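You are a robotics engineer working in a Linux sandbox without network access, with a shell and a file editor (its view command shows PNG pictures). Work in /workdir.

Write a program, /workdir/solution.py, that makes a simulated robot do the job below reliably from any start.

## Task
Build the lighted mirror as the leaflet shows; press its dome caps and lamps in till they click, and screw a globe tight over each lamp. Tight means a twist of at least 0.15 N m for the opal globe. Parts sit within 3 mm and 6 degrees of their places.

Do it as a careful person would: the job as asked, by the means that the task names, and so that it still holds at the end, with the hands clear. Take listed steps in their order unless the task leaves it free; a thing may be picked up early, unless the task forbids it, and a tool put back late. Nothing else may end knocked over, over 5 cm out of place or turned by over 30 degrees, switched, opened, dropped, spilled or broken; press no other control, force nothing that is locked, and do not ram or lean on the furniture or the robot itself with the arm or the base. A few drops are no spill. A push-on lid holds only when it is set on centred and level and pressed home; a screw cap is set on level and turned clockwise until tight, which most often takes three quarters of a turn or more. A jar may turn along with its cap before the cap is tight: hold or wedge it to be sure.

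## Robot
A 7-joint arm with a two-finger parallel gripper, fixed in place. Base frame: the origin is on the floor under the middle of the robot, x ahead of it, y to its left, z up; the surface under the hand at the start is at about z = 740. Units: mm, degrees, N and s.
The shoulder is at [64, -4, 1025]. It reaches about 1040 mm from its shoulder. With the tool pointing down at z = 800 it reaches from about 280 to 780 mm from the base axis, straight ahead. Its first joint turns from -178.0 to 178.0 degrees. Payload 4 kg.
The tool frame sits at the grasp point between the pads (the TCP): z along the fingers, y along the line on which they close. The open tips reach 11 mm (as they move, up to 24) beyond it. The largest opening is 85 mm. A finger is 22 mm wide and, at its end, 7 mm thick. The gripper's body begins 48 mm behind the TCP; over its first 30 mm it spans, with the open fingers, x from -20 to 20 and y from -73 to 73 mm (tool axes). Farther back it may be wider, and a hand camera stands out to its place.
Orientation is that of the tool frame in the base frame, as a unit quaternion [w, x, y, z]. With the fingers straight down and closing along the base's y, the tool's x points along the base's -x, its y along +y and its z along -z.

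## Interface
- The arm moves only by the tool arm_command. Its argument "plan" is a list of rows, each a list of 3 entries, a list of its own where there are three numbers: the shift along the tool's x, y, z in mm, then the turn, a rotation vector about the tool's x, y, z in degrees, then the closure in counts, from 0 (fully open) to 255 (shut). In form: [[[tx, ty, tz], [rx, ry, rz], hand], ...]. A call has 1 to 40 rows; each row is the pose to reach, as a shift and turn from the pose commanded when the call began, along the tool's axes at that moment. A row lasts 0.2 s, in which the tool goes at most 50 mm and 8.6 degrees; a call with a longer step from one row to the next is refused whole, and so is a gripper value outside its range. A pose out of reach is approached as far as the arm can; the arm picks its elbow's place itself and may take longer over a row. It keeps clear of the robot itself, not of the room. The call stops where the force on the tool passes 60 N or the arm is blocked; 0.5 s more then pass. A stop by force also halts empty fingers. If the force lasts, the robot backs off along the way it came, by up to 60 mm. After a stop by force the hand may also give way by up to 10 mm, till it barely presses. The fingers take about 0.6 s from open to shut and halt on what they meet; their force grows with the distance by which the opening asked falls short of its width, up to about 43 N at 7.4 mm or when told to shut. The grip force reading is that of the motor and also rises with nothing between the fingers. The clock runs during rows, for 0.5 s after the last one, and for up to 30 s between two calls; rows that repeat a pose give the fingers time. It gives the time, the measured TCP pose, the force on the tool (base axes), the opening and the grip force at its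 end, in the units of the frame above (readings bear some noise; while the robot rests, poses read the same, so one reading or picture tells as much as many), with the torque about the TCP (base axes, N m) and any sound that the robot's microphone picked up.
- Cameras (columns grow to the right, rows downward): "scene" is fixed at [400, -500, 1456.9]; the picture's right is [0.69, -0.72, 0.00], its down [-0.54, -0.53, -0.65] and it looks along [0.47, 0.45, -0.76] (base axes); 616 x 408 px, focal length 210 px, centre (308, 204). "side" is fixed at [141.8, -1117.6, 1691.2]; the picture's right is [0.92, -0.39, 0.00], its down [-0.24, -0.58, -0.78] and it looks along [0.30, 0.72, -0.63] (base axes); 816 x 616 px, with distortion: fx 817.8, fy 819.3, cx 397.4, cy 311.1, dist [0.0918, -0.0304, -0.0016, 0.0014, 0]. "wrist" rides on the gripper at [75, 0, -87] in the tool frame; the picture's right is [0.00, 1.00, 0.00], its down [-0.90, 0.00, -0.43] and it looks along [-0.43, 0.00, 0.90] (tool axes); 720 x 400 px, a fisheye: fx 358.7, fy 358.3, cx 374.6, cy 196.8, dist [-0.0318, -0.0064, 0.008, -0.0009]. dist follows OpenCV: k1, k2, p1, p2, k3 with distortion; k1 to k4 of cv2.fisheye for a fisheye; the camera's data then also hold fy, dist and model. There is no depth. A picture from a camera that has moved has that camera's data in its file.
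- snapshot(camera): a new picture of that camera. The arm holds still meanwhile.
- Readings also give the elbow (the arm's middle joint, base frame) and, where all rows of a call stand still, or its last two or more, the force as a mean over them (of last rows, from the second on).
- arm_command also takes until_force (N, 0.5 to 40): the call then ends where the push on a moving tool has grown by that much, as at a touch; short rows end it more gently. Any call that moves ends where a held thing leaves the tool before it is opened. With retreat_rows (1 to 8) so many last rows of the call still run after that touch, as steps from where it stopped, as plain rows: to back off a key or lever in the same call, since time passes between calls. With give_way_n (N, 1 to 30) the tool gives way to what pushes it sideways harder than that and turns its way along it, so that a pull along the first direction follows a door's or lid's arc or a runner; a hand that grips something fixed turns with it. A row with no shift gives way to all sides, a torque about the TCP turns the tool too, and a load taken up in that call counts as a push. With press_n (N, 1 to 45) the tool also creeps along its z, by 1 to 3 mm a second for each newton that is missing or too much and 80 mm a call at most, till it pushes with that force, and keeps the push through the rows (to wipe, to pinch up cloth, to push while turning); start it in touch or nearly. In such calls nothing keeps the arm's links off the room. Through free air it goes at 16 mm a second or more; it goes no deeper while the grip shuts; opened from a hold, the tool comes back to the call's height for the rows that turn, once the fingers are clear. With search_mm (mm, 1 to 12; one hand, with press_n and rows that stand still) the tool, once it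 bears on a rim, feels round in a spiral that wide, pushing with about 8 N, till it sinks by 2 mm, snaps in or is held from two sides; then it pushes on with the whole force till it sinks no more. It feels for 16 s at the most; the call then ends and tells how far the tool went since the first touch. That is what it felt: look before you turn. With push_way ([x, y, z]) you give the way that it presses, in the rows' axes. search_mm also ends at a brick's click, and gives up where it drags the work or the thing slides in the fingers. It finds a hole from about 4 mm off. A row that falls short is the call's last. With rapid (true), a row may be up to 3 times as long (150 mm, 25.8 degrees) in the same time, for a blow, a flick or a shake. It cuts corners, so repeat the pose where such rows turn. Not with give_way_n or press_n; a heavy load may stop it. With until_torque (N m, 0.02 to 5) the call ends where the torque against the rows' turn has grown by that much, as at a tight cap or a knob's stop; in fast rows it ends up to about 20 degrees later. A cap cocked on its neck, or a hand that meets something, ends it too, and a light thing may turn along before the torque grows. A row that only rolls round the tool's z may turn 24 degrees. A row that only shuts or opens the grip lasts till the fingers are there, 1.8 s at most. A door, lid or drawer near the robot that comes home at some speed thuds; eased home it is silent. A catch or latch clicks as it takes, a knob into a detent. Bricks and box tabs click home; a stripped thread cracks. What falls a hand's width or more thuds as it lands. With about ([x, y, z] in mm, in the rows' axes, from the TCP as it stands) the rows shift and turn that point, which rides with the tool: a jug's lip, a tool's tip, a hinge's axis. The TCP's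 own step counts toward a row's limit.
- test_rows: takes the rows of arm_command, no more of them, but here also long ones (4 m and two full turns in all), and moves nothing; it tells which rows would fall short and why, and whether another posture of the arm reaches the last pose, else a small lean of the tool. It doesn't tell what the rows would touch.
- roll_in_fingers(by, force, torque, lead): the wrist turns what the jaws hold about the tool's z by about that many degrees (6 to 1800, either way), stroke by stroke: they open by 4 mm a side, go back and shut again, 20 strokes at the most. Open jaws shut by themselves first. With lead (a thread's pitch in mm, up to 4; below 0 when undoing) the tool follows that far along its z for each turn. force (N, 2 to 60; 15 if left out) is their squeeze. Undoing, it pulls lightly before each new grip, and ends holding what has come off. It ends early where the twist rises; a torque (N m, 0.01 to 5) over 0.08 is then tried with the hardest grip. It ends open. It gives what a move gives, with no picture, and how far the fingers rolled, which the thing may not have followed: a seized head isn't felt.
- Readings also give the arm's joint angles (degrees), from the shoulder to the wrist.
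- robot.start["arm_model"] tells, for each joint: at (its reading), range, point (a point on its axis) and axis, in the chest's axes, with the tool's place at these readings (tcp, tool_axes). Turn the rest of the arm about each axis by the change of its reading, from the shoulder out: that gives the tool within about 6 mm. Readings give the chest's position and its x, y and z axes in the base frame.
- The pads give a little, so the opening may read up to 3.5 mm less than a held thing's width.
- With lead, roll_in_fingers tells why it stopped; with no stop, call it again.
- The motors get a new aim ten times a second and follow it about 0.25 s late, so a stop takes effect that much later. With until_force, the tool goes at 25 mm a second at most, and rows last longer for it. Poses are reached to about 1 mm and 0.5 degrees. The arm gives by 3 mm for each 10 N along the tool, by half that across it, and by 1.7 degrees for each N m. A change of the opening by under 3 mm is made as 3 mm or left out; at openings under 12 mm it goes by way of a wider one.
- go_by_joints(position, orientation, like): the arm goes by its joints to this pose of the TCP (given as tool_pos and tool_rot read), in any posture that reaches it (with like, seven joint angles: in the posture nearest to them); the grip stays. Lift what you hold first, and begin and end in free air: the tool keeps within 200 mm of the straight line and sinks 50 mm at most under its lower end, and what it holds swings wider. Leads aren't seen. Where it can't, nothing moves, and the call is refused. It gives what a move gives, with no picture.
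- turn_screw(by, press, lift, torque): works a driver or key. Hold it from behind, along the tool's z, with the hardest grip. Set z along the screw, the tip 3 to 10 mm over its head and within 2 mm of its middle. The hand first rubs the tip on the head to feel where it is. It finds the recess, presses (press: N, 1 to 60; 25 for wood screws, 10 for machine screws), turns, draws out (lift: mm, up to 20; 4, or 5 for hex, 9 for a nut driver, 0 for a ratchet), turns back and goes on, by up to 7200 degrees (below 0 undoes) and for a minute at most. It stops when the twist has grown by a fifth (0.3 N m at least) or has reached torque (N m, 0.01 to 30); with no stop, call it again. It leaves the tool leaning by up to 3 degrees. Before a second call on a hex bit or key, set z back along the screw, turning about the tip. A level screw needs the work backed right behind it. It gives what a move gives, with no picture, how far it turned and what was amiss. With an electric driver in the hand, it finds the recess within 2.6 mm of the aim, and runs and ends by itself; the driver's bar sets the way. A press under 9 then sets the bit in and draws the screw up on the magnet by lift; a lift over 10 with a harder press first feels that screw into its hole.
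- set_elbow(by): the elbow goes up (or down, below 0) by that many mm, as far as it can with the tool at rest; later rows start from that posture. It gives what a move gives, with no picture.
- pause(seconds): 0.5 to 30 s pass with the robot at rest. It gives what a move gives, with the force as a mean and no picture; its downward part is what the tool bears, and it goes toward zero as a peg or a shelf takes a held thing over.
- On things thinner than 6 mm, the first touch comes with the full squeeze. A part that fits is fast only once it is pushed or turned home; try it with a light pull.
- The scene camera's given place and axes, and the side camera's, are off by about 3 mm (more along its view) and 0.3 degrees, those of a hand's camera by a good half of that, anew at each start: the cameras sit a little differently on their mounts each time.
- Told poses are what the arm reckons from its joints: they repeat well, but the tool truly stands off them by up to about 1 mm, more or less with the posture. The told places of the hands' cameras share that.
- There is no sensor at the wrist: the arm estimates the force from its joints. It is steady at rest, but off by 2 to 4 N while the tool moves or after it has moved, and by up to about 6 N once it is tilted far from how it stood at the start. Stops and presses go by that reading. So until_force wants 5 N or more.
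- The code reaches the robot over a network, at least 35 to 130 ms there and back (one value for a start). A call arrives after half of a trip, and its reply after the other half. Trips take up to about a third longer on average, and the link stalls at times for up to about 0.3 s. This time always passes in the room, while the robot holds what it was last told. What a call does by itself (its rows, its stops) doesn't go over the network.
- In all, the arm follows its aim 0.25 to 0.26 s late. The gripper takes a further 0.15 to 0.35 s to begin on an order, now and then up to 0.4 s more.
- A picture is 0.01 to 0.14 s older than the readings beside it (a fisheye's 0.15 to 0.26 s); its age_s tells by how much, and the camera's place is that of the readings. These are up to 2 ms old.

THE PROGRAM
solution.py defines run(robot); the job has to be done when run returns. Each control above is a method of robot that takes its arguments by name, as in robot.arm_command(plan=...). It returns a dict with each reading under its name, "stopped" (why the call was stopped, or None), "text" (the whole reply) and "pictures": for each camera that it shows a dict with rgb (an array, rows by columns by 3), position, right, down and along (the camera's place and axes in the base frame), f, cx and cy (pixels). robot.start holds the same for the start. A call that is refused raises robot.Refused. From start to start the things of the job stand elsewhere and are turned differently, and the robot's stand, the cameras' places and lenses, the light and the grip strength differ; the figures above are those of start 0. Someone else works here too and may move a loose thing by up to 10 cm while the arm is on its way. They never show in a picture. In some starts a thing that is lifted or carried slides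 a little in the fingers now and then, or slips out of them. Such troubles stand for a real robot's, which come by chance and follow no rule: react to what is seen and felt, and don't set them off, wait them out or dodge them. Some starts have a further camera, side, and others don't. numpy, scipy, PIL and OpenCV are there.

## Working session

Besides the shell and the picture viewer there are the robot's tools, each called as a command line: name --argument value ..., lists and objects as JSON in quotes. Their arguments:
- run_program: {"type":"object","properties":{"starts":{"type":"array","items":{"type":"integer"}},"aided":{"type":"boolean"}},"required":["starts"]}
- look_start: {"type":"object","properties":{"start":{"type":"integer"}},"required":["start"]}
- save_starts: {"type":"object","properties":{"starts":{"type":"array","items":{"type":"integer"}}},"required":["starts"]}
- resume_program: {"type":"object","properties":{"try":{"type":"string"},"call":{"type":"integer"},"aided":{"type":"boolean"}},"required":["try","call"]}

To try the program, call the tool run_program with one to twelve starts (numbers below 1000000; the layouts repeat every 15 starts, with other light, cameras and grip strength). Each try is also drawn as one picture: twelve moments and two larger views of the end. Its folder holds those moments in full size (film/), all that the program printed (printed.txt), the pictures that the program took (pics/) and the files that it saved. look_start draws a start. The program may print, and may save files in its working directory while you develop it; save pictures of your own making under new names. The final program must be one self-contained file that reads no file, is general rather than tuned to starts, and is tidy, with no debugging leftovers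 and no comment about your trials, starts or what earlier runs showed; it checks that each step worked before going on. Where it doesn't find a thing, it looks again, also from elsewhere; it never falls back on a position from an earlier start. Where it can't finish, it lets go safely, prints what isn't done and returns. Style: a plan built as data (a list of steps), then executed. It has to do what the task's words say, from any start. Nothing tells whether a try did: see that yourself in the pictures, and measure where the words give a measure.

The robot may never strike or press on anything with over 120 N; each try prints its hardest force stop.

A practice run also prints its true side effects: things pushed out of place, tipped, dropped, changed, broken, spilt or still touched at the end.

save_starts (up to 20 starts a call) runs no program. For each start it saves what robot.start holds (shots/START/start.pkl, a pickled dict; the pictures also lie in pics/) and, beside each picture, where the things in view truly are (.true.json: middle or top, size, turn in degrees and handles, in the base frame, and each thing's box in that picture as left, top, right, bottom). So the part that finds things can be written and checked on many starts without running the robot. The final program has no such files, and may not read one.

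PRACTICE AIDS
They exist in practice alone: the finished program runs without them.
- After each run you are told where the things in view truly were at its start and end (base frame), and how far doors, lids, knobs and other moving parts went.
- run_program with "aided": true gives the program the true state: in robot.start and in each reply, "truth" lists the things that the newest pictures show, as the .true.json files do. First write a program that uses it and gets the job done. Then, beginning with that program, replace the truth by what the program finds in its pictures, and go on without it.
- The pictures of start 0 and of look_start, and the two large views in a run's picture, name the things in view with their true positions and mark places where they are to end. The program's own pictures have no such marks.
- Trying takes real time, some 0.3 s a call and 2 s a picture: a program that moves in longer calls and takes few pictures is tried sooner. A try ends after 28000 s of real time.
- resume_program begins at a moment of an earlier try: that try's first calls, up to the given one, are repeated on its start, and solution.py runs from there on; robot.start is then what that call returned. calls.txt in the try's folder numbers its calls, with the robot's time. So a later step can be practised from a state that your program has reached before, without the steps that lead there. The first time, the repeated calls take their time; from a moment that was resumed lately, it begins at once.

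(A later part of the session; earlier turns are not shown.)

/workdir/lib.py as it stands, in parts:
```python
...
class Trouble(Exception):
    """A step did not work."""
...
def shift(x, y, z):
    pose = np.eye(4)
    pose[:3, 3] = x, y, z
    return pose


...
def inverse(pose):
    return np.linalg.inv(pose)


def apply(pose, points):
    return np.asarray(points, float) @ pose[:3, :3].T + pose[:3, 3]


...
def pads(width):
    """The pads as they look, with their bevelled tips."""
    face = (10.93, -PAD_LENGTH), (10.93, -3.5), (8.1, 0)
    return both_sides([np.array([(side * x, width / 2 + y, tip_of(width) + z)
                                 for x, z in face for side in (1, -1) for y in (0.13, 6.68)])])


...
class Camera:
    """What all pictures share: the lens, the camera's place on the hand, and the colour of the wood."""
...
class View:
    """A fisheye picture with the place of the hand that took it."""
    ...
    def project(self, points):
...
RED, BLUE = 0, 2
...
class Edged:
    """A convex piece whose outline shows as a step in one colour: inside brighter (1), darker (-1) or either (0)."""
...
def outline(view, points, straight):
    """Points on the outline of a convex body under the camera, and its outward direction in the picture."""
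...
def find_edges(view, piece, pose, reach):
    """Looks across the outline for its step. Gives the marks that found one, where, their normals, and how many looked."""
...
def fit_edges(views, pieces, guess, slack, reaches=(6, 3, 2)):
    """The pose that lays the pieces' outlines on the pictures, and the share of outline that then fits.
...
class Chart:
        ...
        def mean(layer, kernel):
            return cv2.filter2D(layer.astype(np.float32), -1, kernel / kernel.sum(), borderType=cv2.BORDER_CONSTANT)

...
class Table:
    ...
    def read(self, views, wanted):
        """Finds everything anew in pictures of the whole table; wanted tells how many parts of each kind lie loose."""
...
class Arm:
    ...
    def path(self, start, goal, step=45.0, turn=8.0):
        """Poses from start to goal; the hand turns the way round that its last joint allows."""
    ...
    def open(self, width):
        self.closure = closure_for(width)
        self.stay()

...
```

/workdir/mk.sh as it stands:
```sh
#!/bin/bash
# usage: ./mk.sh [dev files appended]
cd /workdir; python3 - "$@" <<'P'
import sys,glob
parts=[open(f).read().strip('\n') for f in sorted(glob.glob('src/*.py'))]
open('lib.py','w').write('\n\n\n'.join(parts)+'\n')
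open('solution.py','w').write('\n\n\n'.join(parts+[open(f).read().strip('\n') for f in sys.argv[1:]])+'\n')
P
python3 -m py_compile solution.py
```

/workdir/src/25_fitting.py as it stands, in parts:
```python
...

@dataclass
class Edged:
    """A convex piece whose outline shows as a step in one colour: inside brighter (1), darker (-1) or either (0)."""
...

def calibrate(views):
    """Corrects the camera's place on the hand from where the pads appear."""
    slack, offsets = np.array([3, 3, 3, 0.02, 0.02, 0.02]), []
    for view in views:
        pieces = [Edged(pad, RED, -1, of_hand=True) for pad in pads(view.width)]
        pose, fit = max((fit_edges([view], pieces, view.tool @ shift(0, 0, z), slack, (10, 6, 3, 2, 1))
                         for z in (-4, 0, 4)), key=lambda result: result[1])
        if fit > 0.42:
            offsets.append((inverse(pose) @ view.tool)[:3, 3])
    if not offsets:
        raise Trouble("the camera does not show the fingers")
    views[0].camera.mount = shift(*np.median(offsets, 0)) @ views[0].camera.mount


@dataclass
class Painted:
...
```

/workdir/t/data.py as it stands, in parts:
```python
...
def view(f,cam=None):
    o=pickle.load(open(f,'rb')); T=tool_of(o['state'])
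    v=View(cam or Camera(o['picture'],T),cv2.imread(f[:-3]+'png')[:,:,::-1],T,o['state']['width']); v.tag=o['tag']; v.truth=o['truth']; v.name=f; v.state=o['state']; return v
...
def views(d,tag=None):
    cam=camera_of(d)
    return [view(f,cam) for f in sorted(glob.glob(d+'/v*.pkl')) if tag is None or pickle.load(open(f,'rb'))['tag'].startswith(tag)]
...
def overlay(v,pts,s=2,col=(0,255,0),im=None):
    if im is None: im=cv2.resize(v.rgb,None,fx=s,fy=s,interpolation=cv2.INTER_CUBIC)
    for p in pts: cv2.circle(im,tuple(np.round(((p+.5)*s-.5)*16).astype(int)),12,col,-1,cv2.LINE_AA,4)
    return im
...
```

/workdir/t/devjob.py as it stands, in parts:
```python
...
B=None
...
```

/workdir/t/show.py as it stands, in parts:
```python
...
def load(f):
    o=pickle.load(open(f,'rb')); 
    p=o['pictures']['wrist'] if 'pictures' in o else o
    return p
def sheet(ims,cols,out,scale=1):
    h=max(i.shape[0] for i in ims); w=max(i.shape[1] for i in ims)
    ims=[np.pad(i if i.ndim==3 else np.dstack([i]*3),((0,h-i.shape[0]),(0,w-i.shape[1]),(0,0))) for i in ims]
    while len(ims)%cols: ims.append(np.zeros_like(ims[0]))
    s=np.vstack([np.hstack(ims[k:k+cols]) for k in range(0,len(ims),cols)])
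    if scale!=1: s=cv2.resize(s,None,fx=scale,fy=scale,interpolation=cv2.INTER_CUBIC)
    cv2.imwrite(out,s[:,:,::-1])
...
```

```bash
cd /workdir && cat src/60_job.py t/dev.py t/devjob.py t/short.py t/data.py
```

```text
# ---------------------------------------------------------------- the job

COUNTS = {CAP: len(PINS), LAMP: len(SOCKETS), GLOBE: len(SOCKETS)}
ATTEMPTS = 6


class Builder:
    def __init__(self, robot):
        self.arm = Arm(robot)
        self.table = self.planner = self.hold = None
        self.surveys = 0

    def travel(self, goal):
        self.arm.move(*self.planner.route(goal, self.hold))

    # -- looking

    def find_frame(self):
        """Looks round the robot until the frame is in sight."""
        arm, views = self.arm, []
        first = bearing(arm.pose[:3, 3] - arm.shoulder)
        arm.closure = 0
        for side in sorted(range(-90, 91, 30), key=lambda side: abs(side - first / 3)):
            point = arm.shoulder * [1, 1, 0] + apply(rot_z(side), (480, 0, TABLE_GUESS))
            arm.go_by_joints(arm.aimed(point, 440, side, 25))
            arm.stay()
            views.append(arm.look())
            try:
                arm.camera.wood = wood_colour(views)
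            except Trouble:
                continue
            frame = spot_frame([View(arm.camera, v.rgb, v.tool, v.width) for v in views], arm.shoulder)
            if frame is not None:
                self.table = Table(frame)
                self.planner = Planner(arm, self.table)
                return
        raise Trouble("the frame is nowhere to be seen")

    def survey(self):
        """Takes pictures of the whole table, each time from other places, and reads them."""
        arm, table, views = self.arm, self.table, []
        dx, dy = ((0, 0), (30, 70), (-30, -70), (-20, 110))[self.surveys % 4]
        arm.closure = 0
        for row, (x, pitch) in enumerate(((-230, 10), (-20, 25), (170, 40))):
            for y in (340, 0, -340)[::(-1) ** row]:
                point = apply(table.chart.origin, (x + dx, y + dy, 0))
                poses = [arm.aimed(point, 400, bearing(point - arm.shoulder), p) for p in range(pitch, 70, 5)]
                pose = next((p for p in poses if arm.strain(p) < 0.7), poses[-1])
                if self.surveys:
                    self.travel(pose)
                else:
                    arm.move(pose)
                if abs(arm.joints[2]) > 35 and not views:
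                    arm.go_by_joints(pose)
                views.append(arm.look())
        if not self.surveys:
            calibrate(views)
            arm.camera.wood = wood_colour(views)
        self.surveys += 1
        table.read(views, {kind: count - sum(k is kind for k, _ in table.seated) for kind, count in COUNTS.items()})

    def inspect(self, part):
        """Measures a loose part from close by."""
        views = []
        self.arm.closure = 0
        for pose in self.planner.viewpoints(part.centre, self.table.relief(part)):
            self.travel(pose)
            views.append(self.arm.look())
        seen = measure(part.kind, self.table.uncluttered(views, part.centre), part.centre)
        if seen.likeness < 0.5:
            raise Trouble(f"the {part.kind.name} is not where it was")
        part.pose = self.table.grounded(seen)

    def look_at_hold(self, slack):
        """Takes a picture and corrects the held part's pose by it."""
        view, hold = self.arm.look(), self.hold
        seen = refine(view, Part(hold.kind, view.tool @ hold.pose), view.tool[:3, 1] if hold.square else None, slack)
        if abs(self.arm.width - hold.width) > 5:
            raise Trouble(f"the {hold.kind.name} has slipped")
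        if seen.likeness > 0.3:
            hold.pose = inverse(view.tool) @ seen.pose
        return view

    # -- taking and putting down

    def choose(self, kind):
        """The part of this kind that is easiest to take, or else another part that is in the way of one."""
        table, planner = self.table, self.planner
        parts = [part for part in table.loose if part.kind is kind]
        if not parts:
            raise Trouble(f"no {kind.name} in sight")
        costs = [planner.grasp(part, table.relief(part)).cost - part.likeness for part in parts]
        if min(costs) < math.inf:
            return parts[int(np.argmin(costs))]
        for other in sorted(table.loose, key=lambda other: min(norm(other.centre - p.centre) for p in parts)):
            if planner.grasp(other, table.relief(other), to_use=False).cost < math.inf:
                return other
        return parts[0]

    def take(self, part, to_use):
        """Grips a loose part and lifts it."""
        arm, kind = self.arm, part.kind
        self.inspect(part)
        grasp = self.planner.grasp(part, self.table.relief(part), to_use)
        if grasp.tool is None:
            raise Trouble(f"no room for the fingers round the {kind.name}")
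        arm.closure = closure_for(grasp.opening)
        self.travel(raised(grasp.tool, 50 if kind is GLOBE else 40))
        side = grasp.tool[:3, 1]
        seen = refine(self.table.uncluttered([arm.look()], part.centre)[0], part, None, (3, 3, 3, 0, 0, 0))
        aside = np.dot(seen.centre - part.centre, side)
        if seen.likeness < 0.35 or norm(seen.centre - part.centre) > 6:
            raise Trouble(f"the {kind.name} is not where it was")
        tool = shift(*aside * side) @ grasp.tool
        arm.move(raised(tool, 30))
        if arm.lower(tool, 0 if kind is GLOBE else 4) > 4.5:
            raise Trouble(f"the fingers met something beside the {kind.name}")
        if arm.stopped:
            arm.rise(1.3)
        arm.shut()
        if abs(arm.width - grasp.hold.width) > 4:
            raise Trouble(f"the fingers missed the {kind.name}")
        self.hold = grasp.hold
        self.table.loose.remove(part)
        arm.rise(45)
        self.look_at_hold(kind.give)

    def put_down(self, to_use):
        """Sets the held part on a free place of the table."""
        arm, kind = self.arm, self.hold.kind
        place = self.planner.resting_place(self.hold, to_use, arm.aim[:3, 3])
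        self.travel(raised(place.tool, 30))
        arm.lower(place.tool, 6)
        arm.rise(0.6)
        self.let_go(14)
        part = Part(kind, place.tool @ place.hold.pose)
        self.table.loose.append(part)
        arm.rise(50)
        return part

    def let_go(self, gap):
        width, self.hold = self.hold.width, None
        self.arm.open(width + gap)

    def fetch(self, kind):
        """Ends with a part of this kind in the hand, held so that it can be put in."""
        part = None
        for _ in range(7):
            part = part or self.choose(kind)
            self.take(part, part.kind is kind)
            if part.kind is not kind:
                part = None
                self.put_down(to_use=False)
            elif self.hold.ready and self.planner.seating(self.hold, self.table.relief()).tool is not None:
                return
            else:
                part = self.put_down(to_use=True)
        raise Trouble(f"could not get a good hold of a {kind.name}")

    # -- putting in

    def present(self):
        """Brings the held part just over a free pin or socket. Gives that place and the tool's pose when it is home."""
        arm, table, hold = self.arm, self.table, self.hold
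        for _ in range(3):
            seating = self.planner.seating(hold, table.relief()) if hold.ready else NO_CHOICE
            if seating.tool is None:
                break
            self.travel(raised(seating.tool, hold.kind.hover))
            view = self.look_at_hold(hold.kind.slide)
            frame, fit = table.fit_frame([view], (3, 3, 1.5, 0.2, 0.2, 1.5), held=[apply(view.tool, hold.points)])
            if fit < 0.3:
                raise Trouble("the frame is not where it was")
            table.move_frame(frame)
            at, spin = seating.place
            seat = levelled(frame @ flat_pose(*at, SEAT_HEIGHT, spin))
            tool = seat @ inverse(hold.pose)
            change = inverse(seating.tool) @ tool
            if norm(change[:3, 3]) < 4 and norm(turn_of(change)) < 6:
                arm.move(raised(tool, hold.kind.hover - 8), step=10)
                tool = shift(*(tool[:3, 3] - arm.pose[:3, 3]) * [0.5, 0.5, 0]) @ tool
                return (hold.kind, at), flat_pose(*at, SEAT_HEIGHT, spin), tool
        raise Trouble(f"the {hold.kind.name} does not sit right in the hand")

    def engage(self, tool, entry):
        """Lowers the held thing onto its pin or into its socket. Gives its height over its seat."""
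        arm = self.arm
        height = arm.lower(tool, 2, gently=entry + 4)
        for width in (3, 5):
            if height < entry - 3:
                break
            arm.search(10, width)
            height = arm.pose[2, 3] - tool[2, 3]
        return height

    def press_in(self, kind):
        """A cap or lamp: onto its place, and pressed until it clicks."""
        arm = self.arm
        self.fetch(kind)
        place, seat, tool = self.present()
        clicks = arm.clicks
        if self.engage(tool, kind.entry) > kind.entry - 2 and arm.clicks == clicks:
            raise Trouble(f"the {kind.name} does not go in")
        for force in (26, 38):
            if arm.clicks == clicks:
                arm.press(force)
        if arm.clicks == clicks:
            raise Trouble(f"the {kind.name} did not click")
        self.let_go(9)
        self.table.seated[place] = seat
        arm.rise(45)

    def screw_on(self, kind):
        """A globe: over a lamp, and turned clockwise until it is tight."""
        arm = self.arm
        self.fetch(kind)
        place, seat, tool = self.present()
        if arm.lower(raised(tool, kind.entry), 6) > 4:
            raise Trouble("the globe does not go over the lamp")
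        axis = (tool @ self.hold.pose)[:3, 3]
        turned = 0
        while turned < THREAD_ANGLE + 800:
            angle = self.twist(axis, arm.joints[6] + 140)
            turned += angle
            if arm.stopped and self.twist(axis, 40) < 25:
                break
            arm.open(self.hold.width + 9)
            arm.rise(1)
            arm.roll(arm.joints[6] - 140)
            arm.shut()
        else:
            raise Trouble("the globe does not get tight")
        if turned < THREAD_ANGLE - 300:
            raise Trouble("the globe jams")
        self.let_go(9)
        self.table.seated[place] = seat
        arm.rise(45)

    def twist(self, axis, angle):
        """Turns the held globe clockwise along its thread, with a light push, until it resists. Gives the angle."""
        arm, start, before = self.arm, self.arm.aim, self.arm.joints[6]
        poses = [raised(turned_at(start, rot_z(-a), axis), -1 - THREAD_PITCH * a / 360)
                 for a in np.linspace(0, angle, math.ceil(angle / 8.2) + 1)[1:]]
        if not arm.follow(poses, rest=1, until_torque=0.3) and "torque" not in arm.stopped:
            raise Trouble(f"the arm {arm.stopped}")
        return before - arm.joints[6]

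    def lay_pane(self, _):
        """The pane: by its boss onto the frame's four pins, the boss toward the switch."""
        arm, table = self.arm, self.table
        seat = shift(0, 0, FRAME_TOP)
        grip = min((shift(BOSS_AT, 0, 28) @ hand_turn(heading) for heading in (90, -90)),
                   key=lambda grip: arm.strain(np.array([table.pane @ grip, table.frame @ seat @ grip])).max())
        arm.closure = 0
        self.travel(raised(table.frame @ seat @ grip, 65))
        frame, fit = table.fit_frame([arm.look()])
        if fit < 0.4:
            raise Trouble("the frame is not where it was")
        table.move_frame(frame)
        self.travel(raised(table.pane @ grip, 60))
        pane, fit = table.fit_pane([arm.look()], table.pane, (6, 6, 2, 0.5, 0.5, 3))
        if fit < 0.4:
            raise Trouble("the pane is not where it was")
        source = levelled(pane) @ grip
        arm.closure = closure_for(2 * BOSS_RADIUS + 16)
        arm.move(raised(source, 28))
        if arm.lower(source, 0) > 3:
            raise Trouble("the fingers met something over the pane")
        arm.shut()
        if abs(arm.width - 2 * BOSS_RADIUS) > 4:
            raise Trouble("the fingers missed the pane's boss")
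        self.hold, table.pane = Hold(None, inverse(grip), arm.width), None
        arm.rise(30, step=8)
        target = levelled(frame @ seat)
        self.travel(raised(target @ grip, 30))
        view = arm.look()
        pane, fit = table.fit_pane([view], view.tool @ self.hold.pose, (4, 4, 3, 2, 2, 4), (14, 8, 4, 2, 2))
        if fit < 0.3:
            raise Trouble("the pane has slipped")
        tool = target @ inverse(pane) @ view.tool
        arm.move(raised(tool, 20), step=8)
        if self.engage(tool, PIN_TOP - FRAME_TOP) > 3:
            arm.lower(tool, 2)
        if arm.pose[2, 3] - tool[2, 3] > 3:
            raise Trouble("the pane does not go onto the pins")
        self.let_go(16)
        table.pane, table.pane_home = target, True
        arm.closure = 0
        arm.rise(70)
        view = arm.look()
        frame, _ = table.fit_frame([view])
        pane, fit = table.fit_pane([view], frame @ seat, (4, 4, 3, 1, 1, 2))
        off = inverse(frame @ seat) @ pane
        if fit < 0.3 or norm(off[:3, 3]) > 3 or norm(turn_of(off)) > 2:
            table.pane_home = False
            raise Trouble("the pane does not lie in its place")
        table.move_frame(frame)

    # -- carrying out steps

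    def recover(self):
        """Frees the hand after a failure."""
        arm = self.arm
        if self.hold is not None and abs(arm.width - self.hold.width) < 5:
            arm.rise(40)
            self.put_down(to_use=True)
        else:
            self.hold = None
            arm.open(arm.width + 8)
            arm.rise(50)

    def carry_out(self, action, kind):
        """Does one step, looking at the whole table anew after each failure."""
        for attempt in range(ATTEMPTS):
            try:
                if self.table is None:
                    self.find_frame()
                if attempt or not self.surveys:
                    self.survey()
                self.planner.whim = 0.8 * max(attempt - 1, 0)
                action(self, kind)
                return True
            except (Trouble, self.arm.robot.Refused) as trouble:
                print(f"Trouble: {trouble}.")
            for _ in range(3):
                try:
                    self.recover()
                    break
                except (Trouble, self.arm.robot.Refused) as trouble:
                    print(f"Trouble: {trouble}.")
        return False


PLAN = ([("lay the pane on the pins", Builder.lay_pane, None)]
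        + [(f"press in dome cap {n + 1}", Builder.press_in, CAP) for n in range(COUNTS[CAP])]
        + [(f"press in lamp {n + 1}", Builder.press_in, LAMP) for n in range(COUNTS[LAMP])]
        + [(f"screw on globe {n + 1}", Builder.screw_on, GLOBE) for n in range(COUNTS[GLOBE])])


def run(robot):
    builder = Builder(robot)
    for number, (_, action, kind) in enumerate(PLAN):
        if not builder.carry_out(action, kind):
            print("Not done: " + "; ".join(name for name, _, _ in PLAN[number:]) + ".")
            return
    print("The mirror is built.")
import pickle, time
np.set_printoptions(precision=2,suppress=True,linewidth=200)
LOG=open('log.txt','w',buffering=1)
def log(*a): print(*a,file=LOG)
class Spy:
    """logs the calls and keeps the pictures"""
    def __init__(s,robot): s.r=robot; s.start=robot.start; s.Refused=robot.Refused; s.n=0; s.last=robot.start; s.t0=time.time(); s.tag=''; s.truth=robot.start.get('truth')
    def __getattr__(s,name):
        def f(**k):
            s.n+=1; t=time.time()
            try: o=getattr(s.r,name)(**k)
            except s.Refused as e: s.n-=1; log('REFUSED',name,e); raise
            if name=='snapshot':
                p=dict(o['pictures'][k['camera']]); rgb=p.pop('rgb')
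                cv2.imwrite('v%04d.png'%s.n,np.ascontiguousarray(rgb[:,:,::-1]))
                pickle.dump(dict(picture=p,truth=o.get('truth'),tag=s.tag,state={a:b for a,b in s.last.items() if a not in('pictures','truth')}),open('v%04d.pkl'%s.n,'wb'))
                s.truth=o.get('truth'); log('#%d snap %s'%(s.n,s.tag))
            elif 'tool_pos' in o:
                s.last=o
                std=('time','tool_pos','tool_rot','force','wrist_torque','width','gripper_force','joint angles','elbow','chest','joints allow','mean force')
                extra=[l.replace("the force on the tool changed by as much as was asked; the commanded pose now lies on the row's line, as far along as the tool got",'TOUCH') for l in o['text'].split('\n') if not l.startswith(std)]
                log('#%d'%s.n,name[:4],len(k.get('plan',[])),{a:b for a,b in k.items() if a not in('plan','position','orientation','like','push_way')} or '','t',o['time'],'r%.0f'%(time.time()-s.t0),o['tool_pos'],'F',o['force'],'Tz',o['wrist_torque'][2],'w',o['width'],'j',[round(j) for j in o['joint angles']],*extra)
            return o
        return f
CAM=shift(75.2,0,-87.5)@np.array([[0,-.9024,-.4309,0],[1,0,0,0],[0,-.4309,.9024,0],[0,0,0,1]])
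def aimed(pt,dist,heading,pitch):
    R=hand_turn(heading,pitch); c=R@CAM
    return shift(*(np.array(pt,float)-dist*c[:3,2]-c[:3,3]))@R
import traceback,inspect as _insp
_run=run
B=None
def loc(p): return apply(inverse(B.table.frame),p).round(1)
def truth_near(c,name=''):
    ts=[t for t in (B.arm.robot.truth or []) if name in t['name']]
    if not ts: return ''
    t=min(ts,key=lambda t:norm(t['centre']-c)); return 'dTRUE %s tilt %s yaw %s'%((c-t['centre']).round(1),t['tilt'],t['yaw'])
def hook(owner,name,after=None,before=None):
    f=getattr(owner,name) if owner is not None else globals()[name]
    static=owner is not None and isinstance(_insp.getattr_static(owner,name),staticmethod)
    def g(*a,**k):
        if before: before(*a,**k)
        r=f(*a,**k)
        if after: after(r,*a,**k)
        return r
    if owner is None: globals()[name]=g
    else: setattr(owner,name,staticmethod(g) if static else g)
def _init(r,s,robot):
    global B; B=s
def dpart(p): return '%s %s tilt %.1f like %.2f %s'%(p.kind.name,loc(p.centre),p.tilt,p.likeness,truth_near(p.centre,p.kind.name))
def dhold(h): return 'hold %s alpha %.1f skew %.1f roll %.1f'%(apply(h.pose,(0,0,h.kind.middle)).round(2),h.pitch,math.degrees(math.asin(h.pose[1,2])),wrap(math.degrees(math.atan2(h.pose[1,0],h.pose[1,1])),180))
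def dtool(t): return 'at %s head %d pitch %d'%(loc(t[:3,3]),wrap(bearing(t[:3,1])+90-bearing(B.table.frame[:3,0])),math.degrees(math.asin(t[2,0])))
def _read(r,T,views,wanted):
    log('= table',T.frame[:3,3].round(1),[(k.name,sum(p.kind is k for p in T.loose),n) for k,n in wanted.items()],[n for n in('pane','board','rack','leaflet') if getattr(T,n) is None],'mount',B.arm.camera.mount[:3,3].round(2),'weak',[(p.kind.name,loc(p.centre),round(p.likeness,2)) for p in T.loose if p.likeness<.7])
    pickle.dump(B.arm.camera,open('camera.pkl','wb'))
def tag(t):
    def f(s,*a,**k): s.arm.robot.tag=t
    return f
hook(Builder,'__init__',_init)
hook(Table,'read',_read)
hook(Builder,'find_frame',None,tag('first')); hook(Builder,'survey',None,tag('survey'))
hook(Builder,'inspect',lambda r,s,p:(log('= inspected',dpart(p)),tag('hover')(s)),lambda s,p:tag('part %s %d %d %d'%(p.kind.name.split()[1],*p.centre))(s))
hook(Builder,'look_at_hold',lambda r,s,k:log('= held',dhold(s.hold)),lambda s,k:(tag('held')(s),pickle.dump((s.hold.kind.name,s.hold.pose,s.hold.width),open('h%04d.pk'%(s.arm.robot.n+1),'wb'))))
hook(None,'refine',lambda r,v,p,side,slack:log('= refine',dpart(r),'moved',(r.centre-p.centre).round(1)))
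def _grasp(r,s,part,relief,to_use=True):
    if _insp.stack()[2].function=='take': log('= grasp %.2f'%r.cost,r.tool is not None and (dtool(r.tool),r.opening,dhold(r.hold),r.hold.ready))
hook(Planner,'grasp',_grasp)
hook(Planner,'resting_place',lambda r,*a:log('= rest %.2f'%r.cost,dtool(r.tool)))
hook(Table,'fit_frame',lambda r,T,*a,**k:log('= frame fit %.2f'%r[1],(inverse(T.frame)@r[0])[:3,3].round(2),turn_of(inverse(T.frame)@r[0]).round(2),truth_near(r[0][:3,3],'frame')))
hook(Table,'fit_pane',lambda r,v,g,*a,**k:log('= pane fit %.2f'%r[1],(inverse(g)@r[0])[:3,3].round(2),turn_of(inverse(g)@r[0]).round(2),truth_near(r[0][:3,3],'pane')))
hook(Builder,'present',lambda r,s:log('= present',r[0][1],dtool(r[2])))
hook(Arm,'lower',lambda r,s,g,*a,**k:log('= lowered %.1f'%r,(s.pose[:2,3]-g[:2,3]).round(1)))
hook(Builder,'twist',lambda r,*a:log('= twist %.0f'%r))
hook(Builder,'carry_out',None,lambda s,a,k:log('=== STEP',a.__name__,k and k.name,'call',s.arm.robot.n))
def _trouble(s,*a):
    Exception.__init__(s,*a); log('!!! TROUBLE',*a)
Trouble.__init__=_trouble
def run(robot):
    robot=Spy(robot)
    try: _run(robot)
    except Exception: log(traceback.format_exc()); raise
PLAN[:]=[PLAN[0],PLAN[1],PLAN[5],PLAN[11]]
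import sys,glob,pickle,cv2,numpy as np
sys.path.insert(0,'/workdir'); sys.path.insert(0,'/workdir/t')
from lib import *
from show import sheet
np.set_printoptions(precision=2,suppress=True,linewidth=200)
def tool_of(st):
    w,x,y,z=st['tool_rot']; p=shift(*st['tool_pos']); p[:3,:3]=Rotation.from_quat([x,y,z,w]).as_matrix(); return p
def view(f,cam=None):
    o=pickle.load(open(f,'rb')); T=tool_of(o['state'])
    v=View(cam or Camera(o['picture'],T),cv2.imread(f[:-3]+'png')[:,:,::-1],T,o['state']['width']); v.tag=o['tag']; v.truth=o['truth']; v.name=f; v.state=o['state']; return v
def camera_of(d):
    import os
    c=d+'/camera.pkl'
    if os.path.exists(c): return pickle.load(open(c,'rb'))
    fs=sorted(glob.glob(d+'/v*.pkl'))[:9]; cam=view(fs[0]).camera; vs=[view(f,cam) for f in fs]
    calibrate(vs); cam.wood=wood_colour(vs); pickle.dump(cam,open(c,'wb')); return cam
def views(d,tag=None):
    cam=camera_of(d)
    return [view(f,cam) for f in sorted(glob.glob(d+'/v*.pkl')) if tag is None or pickle.load(open(f,'rb'))['tag'].startswith(tag)]
def crop(v,pt,r=40,s=4,img=None):
    c=np.round(v.project(pt)).astype(int); im=np.pad(v.rgb if img is None else img,((200,200),(200,200),(0,0)))
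    c=np.clip(c,-100,[800,500])
    return cv2.resize(im[c[1]+200-r:c[1]+200+r,c[0]+200-r:c[0]+200+r],None,fx=s,fy=s,interpolation=cv2.INTER_CUBIC)

def overlay(v,pts,s=2,col=(0,255,0),im=None):
    if im is None: im=cv2.resize(v.rgb,None,fx=s,fy=s,interpolation=cv2.INTER_CUBIC)
    for p in pts: cv2.circle(im,tuple(np.round(((p+.5)*s-.5)*16).astype(int)),12,col,-1,cv2.LINE_AA,4)
    return im
def true_frame(v):
    fr=[t for t in v.truth if 'frame' in t['name']][0]; return flat_pose(fr['centre'][0],fr['centre'][1],740,fr['yaw']+90)
```

```bash
cd /workdir && rm -f runs/011_*/camera.pkl && python3 - <<'P'
import re
s=open('t/devjob.py').read()
s=s.replace("pickle.dump(B.arm.camera,open('camera.pkl','wb'))","pickle.dump(dict(vars(B.arm.camera)),open('cam.pk','wb'))")
open('t/devjob.py','w').write(s)
s=open('t/data.py').read()
s=s.replace("    c=d+'/camera.pkl'\n","    if os.path.exists(d+'/cam.pk'):\n        cam=Camera.__new__(Camera); vars(cam).update(pickle.load(open(d+'/cam.pk','rb'))); return cam\n    c=d+'/camera.pkl'\n")
open('t/data.py','w').write(s)
P
ls runs/011_start0 | head -80; cat runs/011_start0/log.txt | cut -c1-200 | head -40; cat t/show.py
```

```text
calls.txt
film
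film.png
log.txt
pics
printed.txt
solution.py
v0003.pkl
v0003.png
v0005.pkl
v0005.png
v0007.pkl
v0007.png
v0009.pkl
v0009.png
v0011.pkl
v0011.png
v0013.pkl
v0013.png
v0015.pkl
v0015.png
v0017.pkl
v0017.png
v0019.pkl
v0019.png
v0021.pkl
v0021.png
v0025.pkl
v0025.png
v0027.pkl
v0027.png
v0029.pkl
v0029.png
v0031.pkl
v0031.png
v0033.pkl
v0033.png
v0035.pkl
v0035.png
v0037.pkl
v0037.png
v0039.pkl
v0039.png
v0041.pkl
v0041.png
v0045.pkl
v0045.png
v0047.pkl
v0047.png
v0049.pkl
v0049.png
v0051.pkl
v0051.png
v0053.pkl
v0053.png
v0055.pkl
v0055.png
v0057.pkl
v0057.png
v0059.pkl
v0059.png
v0061.pkl
v0061.png
=== STEP lay_pane None call 0
#1 go_b 0  t 7.2 r7 [452.7, 226.1, 1068.8] F [-0.3, 0.5, 0.3] Tz 0.08 w 85.1 j [26, 3, -4, 105, 0, 47, 0]
#2 arm_ 1  t 8.0 r8 [452.6, 226.2, 1068.5] F [-0.2, 0.3, 0.3] Tz 0.1 w 85.1 j [26, 3, -4, 105, 0, 47, 0]
#3 snap first
#4 arm_ 5  t 10.6 r12 [425.1, 268.4, 1026.1] F [1.0, 1.3, 0.7] Tz 0.09 w 85.1 j [31, 14, -7, 95, 2, 61, -2]
#5 snap survey
#6 arm_ 12  t 13.8 r16 [431.5, -114.9, 1025.4] F [1.2, 0.7, 1.1] Tz -0.02 w 85.1 j [-1, 6, 18, 106, -3, 59, 3]
#7 snap survey
#8 arm_ 12  t 17.0 r21 [413.8, -479.2, 1025.0] F [1.3, 0.0, 0.7] Tz 0.08 w 85.1 j [-37, 35, 33, 66, -21, 74, 14]
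#9 snap survey
#10 arm_ 7  t 19.2 r24 [574.9, -422.8, 1028.6] F [1.8, 1.3, -0.4] Tz -0.18 w 85.1 j [-24, 34, 28, 71, -22, 54, 14]
#11 snap survey
#12 arm_ 11  t 22.1 r28 [568.9, -95.6, 1028.5] F [-0.5, 0.5, 1.0] Tz 0.12 w 85.1 j [6, 14, 21, 100, -9, 42, 8]
#13 snap survey
#14 arm_ 11  t 25.1 r32 [571.1, 228.7, 1028.6] F [1.3, -0.7, 1.8] Tz 0.1 w 85.1 j [28, 19, 5, 92, -3, 44, 3]
#15 snap survey
#16 arm_ 6  t 27.3 r35 [690.0, 207.5, 1011.4] F [1.5, 0.7, 0.9] Tz 0.08 w 85.1 j [22, 27, 6, 92, -9, 21, 8]
#17 snap survey
#18 arm_ 10  t 30.1 r39 [685.7, -86.8, 1011.5] F [1.1, 1.0, 1.0] Tz -0.01 w 85.1 j [-2, 23, 9, 99, -13, 19, 12]
#19 snap survey
#20 arm_ 10  t 32.8 r43 [699.0, -388.1, 1012.4] F [0.9, 1.7, 0.2] Tz -0.16 w 85.1 j [-23, 38, 16, 74, -20, 31, 14]
#21 snap survey
!!! TROUBLE the camera does not show the fingers
#22 arm_ 1  t 35.0 r47 [699.0, -387.8, 1012.5] F [0.7, 1.8, 0.1] Tz -0.16 w 85.1 j [-23, 38, 16, 74, -20, 31, 14]
#23 arm_ 6  t 36.9 r48 [699.6, -387.5, 1062.0] F [1.5, 1.3, -0.4] Tz -0.13 w 85.1 j [-22, 36, 18, 68, -18, 38, 12]
#24 arm_ 20  t 41.7 r53 [425.6, 268.7, 1025.7] F [1.7, 0.2, 1.9] Tz 0.18 w 85.1 j [31, 14, -6, 95, 2, 61, -1]
#25 snap survey
#26 arm_ 12  t 44.9 r57 [432.2, -114.8, 1025.9] F [1.3, 0.5, 1.1] Tz 0.06 w 85.1 j [0, 5, 19, 106, -2, 59, 3]
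#27 snap survey
#28 arm_ 12  t 48.1 r62 [414.3, -478.5, 1025.8] F [2.4, 0.6, 0.0] Tz 0.05 w 85.1 j [-36, 35, 34, 66, -22, 74, 15]
#29 snap survey
#30 arm_ 7  t 50.2 r65 [575.3, -423.4, 1028.3] F [2.2, -0.7, 0.4] Tz -0.03 w 85.1 j [-23, 35, 31, 70, -24, 55, 15]
#31 snap survey
#32 arm_ 11  t 53.2 r69 [568.9, -96.0, 1029.7] F [0.4, 0.7, 0.1] Tz 0.05 w 85.1 j [6, 14, 22, 100, -9, 43, 9]
#33 snap survey
#34 arm_ 11  t 56.2 r73 [571.5, 228.3, 1028.9] F [0.2, 2.4, -0.2] Tz -0.07 w 85.1 j [30, 19, 8, 93, -5, 44, 4]
#35 snap survey
#36 arm_ 6  t 58.2 r77 [690.2, 207.5, 1012.3] F [0.8, 1.5, 1.5] Tz 0.0 w 85.1 j [23, 27, 7, 92, -9, 21, 8]
#37 snap survey
#38 arm_ 10  t 61.0 r81 [685.9, -87.0, 1011.7] F [1.9, 3.0, 0.6] Tz -0.26 w 85.1 j [0, 23, 12, 99, -16, 19, 14]
import sys,pickle,cv2,numpy as np
def load(f):
    o=pickle.load(open(f,'rb')); 
    p=o['pictures']['wrist'] if 'pictures' in o else o
    return p
def sheet(ims,cols,out,scale=1):
    h=max(i.shape[0] for i in ims); w=max(i.shape[1] for i in ims)
    ims=[np.pad(i if i.ndim==3 else np.dstack([i]*3),((0,h-i.shape[0]),(0,w-i.shape[1]),(0,0))) for i in ims]
    while len(ims)%cols: ims.append(np.zeros_like(ims[0]))
    s=np.vstack([np.hstack(ims[k:k+cols]) for k in range(0,len(ims),cols)])
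    if scale!=1: s=cv2.resize(s,None,fx=scale,fy=scale,interpolation=cv2.INTER_CUBIC)
    cv2.imwrite(out,s[:,:,::-1])
if __name__=='__main__':
    d=sys.argv[1]; sheet([load(f'{d}/{n}.pkl')['rgb'] for n in sys.argv[2:]],2,'v/a.png')
```

```bash
cd /workdir && cat > t/k1.py <<'P'
from t.data import *
for d in sys.argv[1:]:
    d='runs/'+d
    fs=sorted(glob.glob(d+'/v*.pkl'))[:10]; cam=view(fs[0]).camera; vs=[view(f,cam) for f in fs]
    slack=np.array([3, 3, 3, 0.02, 0.02, 0.02]); ims=[]
    for v in vs:
        pieces=[Edged(pad, RED, -1, of_hand=True) for pad in pads(v.width)]
        pose, fit = max((fit_edges([v], pieces, v.tool @ shift(0, 0, z), slack, (10, 6, 3, 2, 1)) for z in (-4, 0, 4)), key=lambda result: result[1])
        print(v.name,v.width,round(fit,2),(inverse(pose) @ v.tool)[:3, 3])
        im=None
        for p in pieces:
            m,_=outline(v,apply(pose,p.points),True); im=overlay(v,v.project(m),im=im)
        ims.append(im[300:800,200:1300])
    cv2.imwrite('v/a.png',np.vstack([ims[1],ims[4]])[:,:,::-1])
P
python3 -m t.k1 011_start3 008_start7 011_start0
```

```text
runs/011_start3/v0003.pkl 85.2 0.59 [ 2.11 -0.15 -4.3 ]
runs/011_start3/v0005.pkl 85.2 0.56 [ 2.09 -0.12 -4.2 ]
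runs/011_start3/v0007.pkl 85.2 0.59 [ 2.07 -0.13 -4.25]
runs/011_start3/v0009.pkl 85.2 0.59 [ 2.08 -0.12 -4.3 ]
runs/011_start3/v0011.pkl 85.2 0.54 [ 2.08 -0.12 -4.4 ]
runs/011_start3/v0013.pkl 85.2 0.55 [ 2.1  -0.13 -4.49]
runs/011_start3/v0015.pkl 85.2 0.56 [ 2.12 -0.14 -4.34]
runs/011_start3/v0017.pkl 85.2 0.55 [ 2.11 -0.13 -4.29]
runs/011_start3/v0019.pkl 85.2 0.53 [ 2.09 -0.16 -4.29]
runs/011_start3/v0021.pkl 85.2 0.51 [ 2.1  -0.13 -4.33]
runs/008_start7/v0003.pkl 85.1 0.57 [-0.31 -1.13 -0.08]
runs/008_start7/v0005.pkl 85.1 0.6 [-0.34 -1.12 -0.03]
runs/008_start7/v0007.pkl 85.1 0.53 [-0.34 -1.14  0.43]
runs/008_start7/v0009.pkl 85.1 0.55 [-0.33 -1.13  0.46]
runs/008_start7/v0011.pkl 85.1 0.54 [-0.32 -1.12  0.35]
runs/008_start7/v0013.pkl 85.1 0.55 [-0.31 -1.13  0.46]
runs/008_start7/v0015.pkl 85.1 0.57 [-0.28 -1.14  0.11]
runs/008_start7/v0017.pkl 85.1 0.58 [-0.32 -1.13  0.  ]
runs/008_start7/v0019.pkl 85.1 0.51 [-0.27 -1.13  0.25]
runs/008_start7/v0021.pkl 85.1 0.56 [-0.34 -1.13  0.02]
runs/011_start0/v0003.pkl 85.1 0.43 [ 4.13  0.61 -5.57]
runs/011_start0/v0005.pkl 85.1 0.37 [-2.89  1.05  2.32]
runs/011_start0/v0007.pkl 85.1 0.42 [ 4.09  0.6  -5.7 ]
runs/011_start0/v0009.pkl 85.1 0.44 [ 4.12  0.63 -5.62]
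runs/011_start0/v0011.pkl 85.1 0.43 [ 4.13  0.64 -5.9 ]
runs/011_start0/v0013.pkl 85.1 0.46 [ 4.11  0.63 -5.75]
runs/011_start0/v0015.pkl 85.1 0.42 [ 4.21  0.69 -5.66]
runs/011_start0/v0017.pkl 85.1 0.43 [ 4.16  0.63 -5.63]
runs/011_start0/v0019.pkl 85.1 0.51 [-0.13  2.58 -1.27]
runs/011_start0/v0021.pkl 85.1 0.44 [ 4.14  0.61 -5.65]
```

View /workdir/v/a.png

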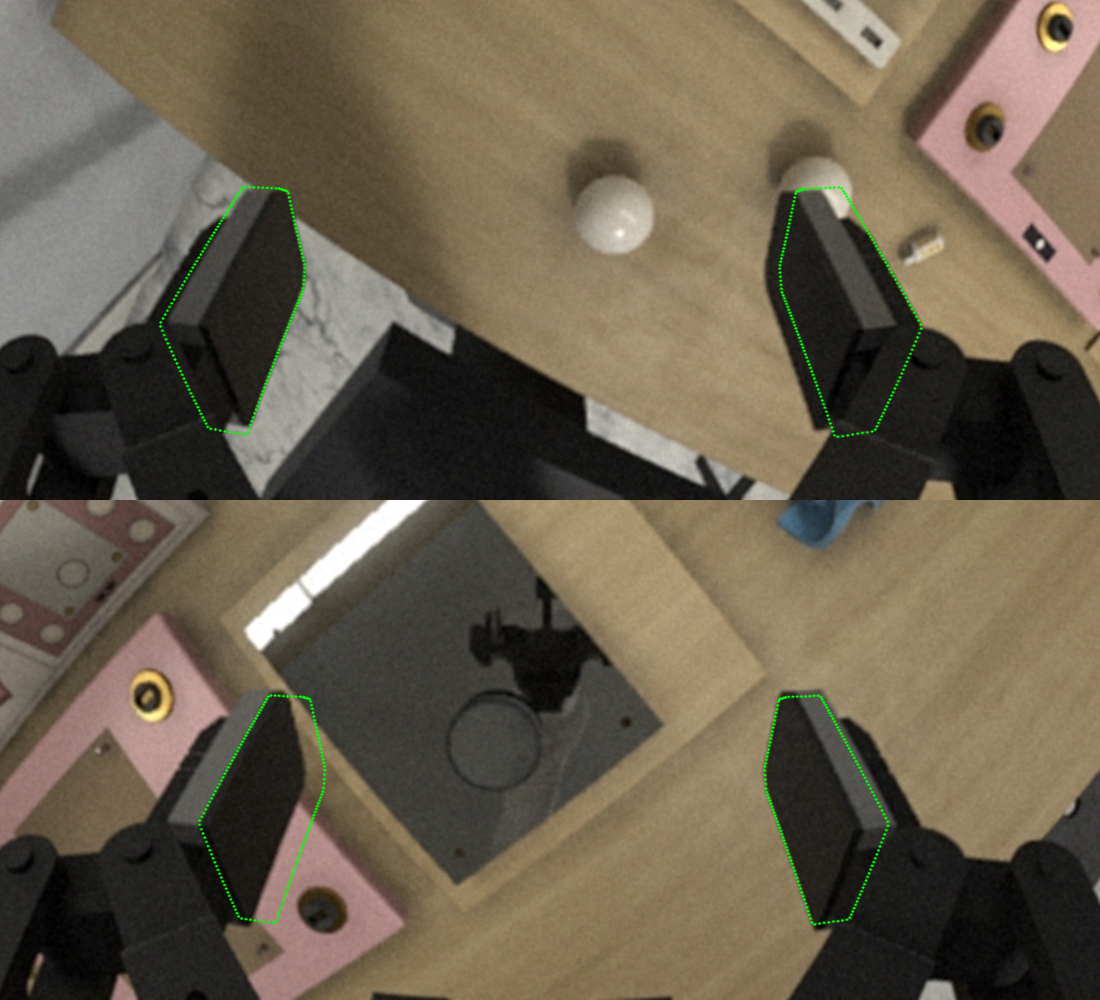

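```bash
cd /workdir && python3 - <<'P'
s=open('src/25_fitting.py').read()
a=s.index('def calibrate(views):'); b=s.index('@dataclass\nclass Painted')
s=s[:a]+'''def calibrate(views):
    """Corrects the camera's place on the hand from where the pads appear; in the mean picture only they stand out."""
    first = views[0]
    view = View(first.camera, np.mean([v.rgb for v in views], 0).astype(np.uint8), first.tool, first.width)
    pieces = [Edged(pad, RED, -1, of_hand=True) for pad in pads(view.width)]
    guesses = [view.tool @ shift(x, y, z) for x in (-2, 2) for y in (-3, 0, 3) for z in (-5, 0, 5)]
    pose, fit = max((fit_edges([view], pieces, guess, np.array([3, 3, 3, 0.02, 0.02, 0.02]), (10, 6, 3, 2, 1))
                     for guess in guesses), key=lambda result: result[1])
    if fit < 0.4:
        raise Trouble("the camera does not show the fingers")
    view.camera.mount = shift(*(inverse(pose) @ view.tool)[:3, 3]) @ view.camera.mount
    return fit


'''+s[b:]
open('src/25_fitting.py','w').write(s)
P
./mk.sh t/dev.py t/devjob.py t/short.py; cat > t/k1.py <<'P'
from t.data import *
import time
for d in sys.argv[1:]:
    d='runs/'+d
    fs=sorted(glob.glob(d+'/v*.pkl'))[1:10]; cam=view(fs[0]).camera; vs=[view(f,cam) for f in fs]
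    m=cam.mount.copy(); t=time.time(); fit=calibrate(vs); print(d,fit,(cam.mount-m)[:3,3],time.time()-t)
P
python3 -m t.k1 011_start3 008_start7 008_start5 008_start14 011_start0
```

```text
runs/011_start3 0.5728476821192053 [ 2.58 -0.24 -4.  ] 0.8802192211151123
runs/008_start7 0.5880503144654088 [-0.12 -0.87  0.58] 0.7564620971679688
runs/008_start5 0.5374592833876222 [-0.54 -0.79 -4.01] 0.7757267951965332
runs/008_start14 0.5825242718446602 [ 0.09 -1.23 -2.41] 0.7321922779083252
runs/011_start0 0.5782747603833865 [-0.08  2.64 -1.64] 0.7716007232666016
```

```bash
cd /workdir && cat > t/k1.py <<'P'
from t.data import *
import time
ims=[]
for d in sys.argv[1:]:
    d='runs/'+d
    fs=sorted(glob.glob(d+'/v*.pkl'))[1:10]; cam=view(fs[0]).camera; vs=[view(f,cam) for f in fs]
    m=cam.mount.copy(); t=time.time(); fit=calibrate(vs); print(d,fit,(cam.mount-m)[:3,3],time.time()-t)
    v=View(cam,np.mean([v.rgb for v in vs], 0).astype(np.uint8),vs[0].tool,vs[0].width)
    v.rgb=np.clip(v.rgb*2.0,0,255).astype(np.uint8)
    im=None
    for p in pads(v.width):
        m,f,n,c=find_edges(v,Edged(p,RED,-1,of_hand=True),v.tool,2); im=overlay(v,v.project(apply(v.tool,m)),s=4,im=im); im=overlay(v,f,s=4,im=im,col=(255,0,0))
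    c=[v.project(apply(v.tool,p.mean(0))) for p in pads(v.width)]
    ims+=[im[int(k[1]*4)-300:int(k[1]*4)+250,int(k[0]*4)-180:int(k[0]*4)+180] for k in c]
sheet(ims,4,'v/a.png')
P
python3 -m t.k1 011_start3 008_start7 008_start5  011_start0
```

```text
runs/011_start3 0.5728476821192053 [ 2.58 -0.24 -4.  ] 0.7978954315185547
runs/008_start7 0.5880503144654088 [-0.12 -0.87  0.58] 0.794959545135498
runs/008_start5 0.5374592833876222 [-0.54 -0.79 -4.01] 0.759333610534668
runs/011_start0 0.5782747603833865 [-0.08  2.64 -1.64] 0.7421982288360596
```

View /workdir/v/a.png

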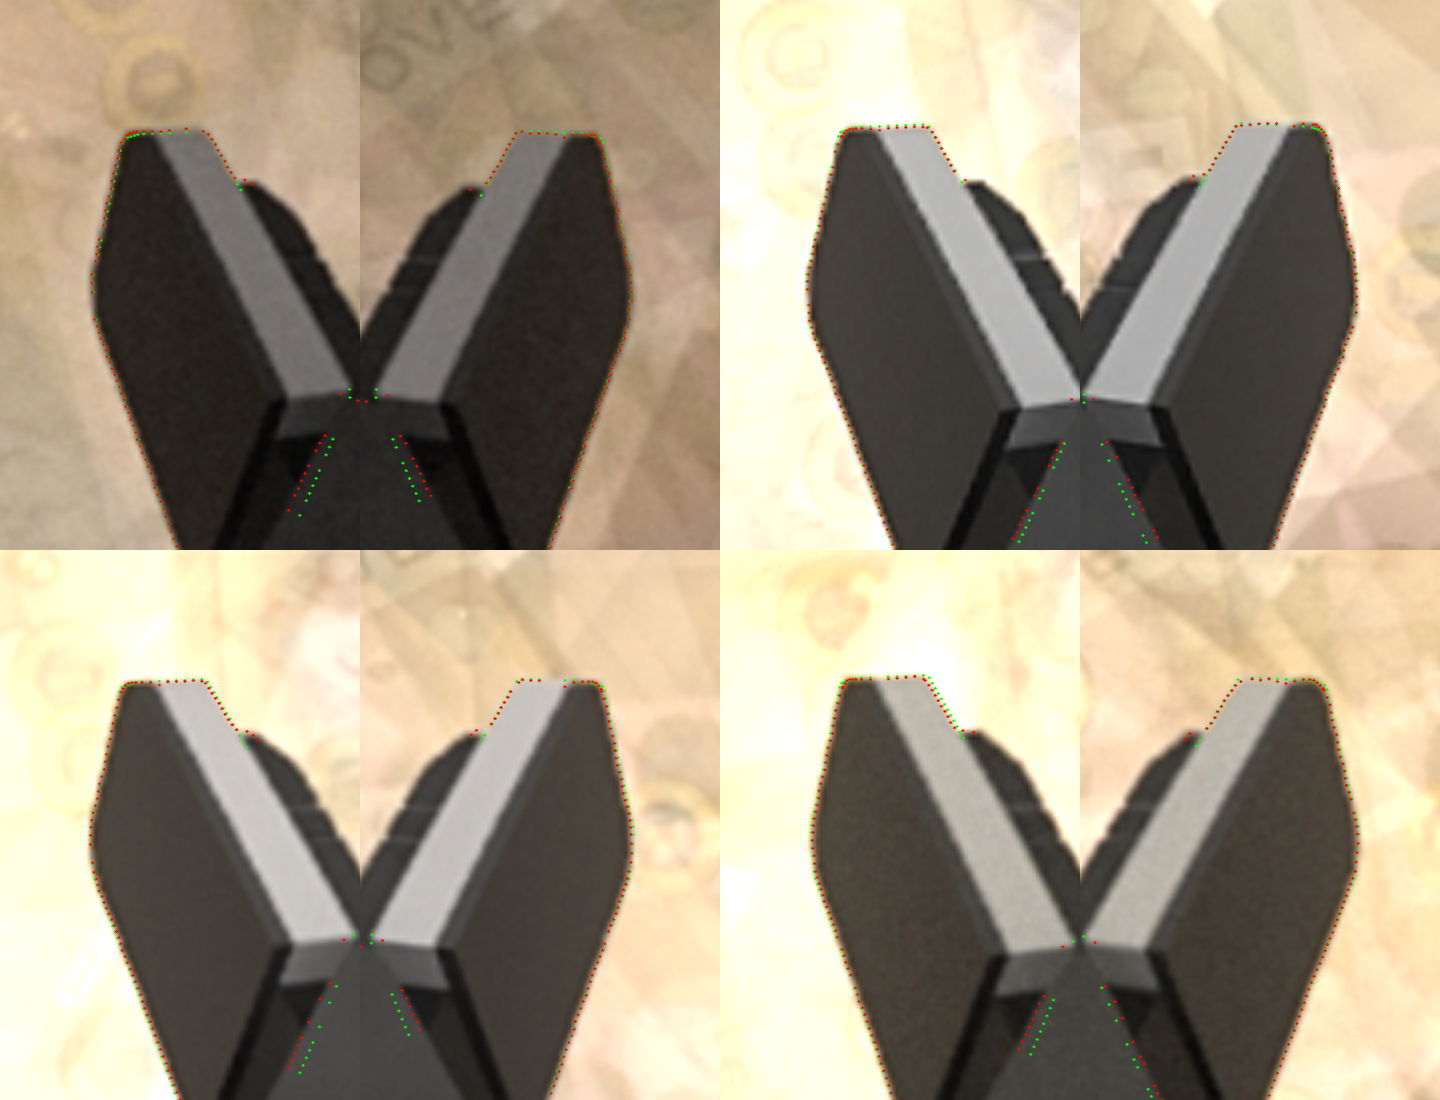

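```bash
cd /workdir && cat > t/k2.py <<'P'
from t.data import *
for d in sys.argv[1:]:
    d='runs/'+d
    fs=sorted(glob.glob(d+'/v*.pkl'))[1:10]; cam=view(fs[0]).camera; vs=[view(f,cam) for f in fs]
    v=View(cam,np.mean([v.rgb for v in vs], 0).astype(np.uint8),vs[0].tool,vs[0].width)
    pieces = [Edged(pad, RED, -1, of_hand=True) for pad in pads(v.width)]
    for reaches in [(10,6,3,2,1),(10,6,3,2,2),(10,6,3,3)]:
        r=[fit_edges([v], pieces, v.tool @ shift(x, y, z), np.array([3, 3, 3, 0.02, 0.02, 0.02]), reaches) for x in (-2, 2) for y in (-3, 0, 3) for z in (-5, 0, 5)]
        b=max(f for p,f in r); o=np.array([(inverse(p)@v.tool)[:3,3] for p,f in r if f>b-.06]); print(d,reaches,round(b,2),len(o),o.mean(0),o.std(0))
P
python3 -m t.k2 011_start3 008_start7 008_start5  011_start0
```

```text
runs/011_start3 (10, 6, 3, 2, 1) 0.57 6 [ 2.58 -0.24 -4.1 ] [0.   0.   0.08]
runs/011_start3 (10, 6, 3, 2, 2) 0.58 6 [ 2.58 -0.23 -4.13] [0.   0.   0.01]
runs/011_start3 (10, 6, 3, 3) 0.58 6 [ 2.58 -0.23 -4.16] [0.   0.   0.01]
runs/008_start7 (10, 6, 3, 2, 1) 0.59 6 [-0.12 -0.87  0.58] [0.   0.   0.01]
runs/008_start7 (10, 6, 3, 2, 2) 0.61 6 [-0.12 -0.87  0.56] [0.   0.   0.01]
runs/008_start7 (10, 6, 3, 3) 0.61 6 [-0.1  -0.87  0.49] [0.   0.   0.01]
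runs/008_start5 (10, 6, 3, 2, 1) 0.54 6 [-0.55 -0.79 -4.03] [0.01 0.   0.05]
runs/008_start5 (10, 6, 3, 2, 2) 0.56 6 [-0.55 -0.78 -4.03] [0.01 0.   0.02]
runs/008_start5 (10, 6, 3, 3) 0.58 6 [-0.54 -0.78 -4.05] [0.   0.   0.01]
runs/011_start0 (10, 6, 3, 2, 1) 0.58 5 [-0.07  2.64 -1.66] [0.   0.   0.01]
runs/011_start0 (10, 6, 3, 2, 2) 0.59 5 [-0.07  2.65 -1.67] [0.   0.   0.01]
runs/011_start0 (10, 6, 3, 3) 0.6 5 [-0.06  2.64 -1.72] [0.   0.   0.01]
```

```bash
cd /workdir && sed -i 's/np.array(\[3, 3, 3, 0.02, 0.02, 0.02\]), (10, 6, 3, 2, 1))/np.array([3, 3, 3, 0.02, 0.02, 0.02]), (10, 6, 3, 2))/; /^    return fit$/d' src/25_fitting.py && sed -i 's/^ATTEMPTS = 6/ATTEMPTS = 6/' src/60_job.py && echo "ATTEMPTS=2" >> t/short.py && ./mk.sh t/dev.py t/devjob.py t/short.py; cat t/short.py
```

```text
PLAN[:]=[PLAN[0],PLAN[1],PLAN[5],PLAN[11]]
ATTEMPTS=2
```

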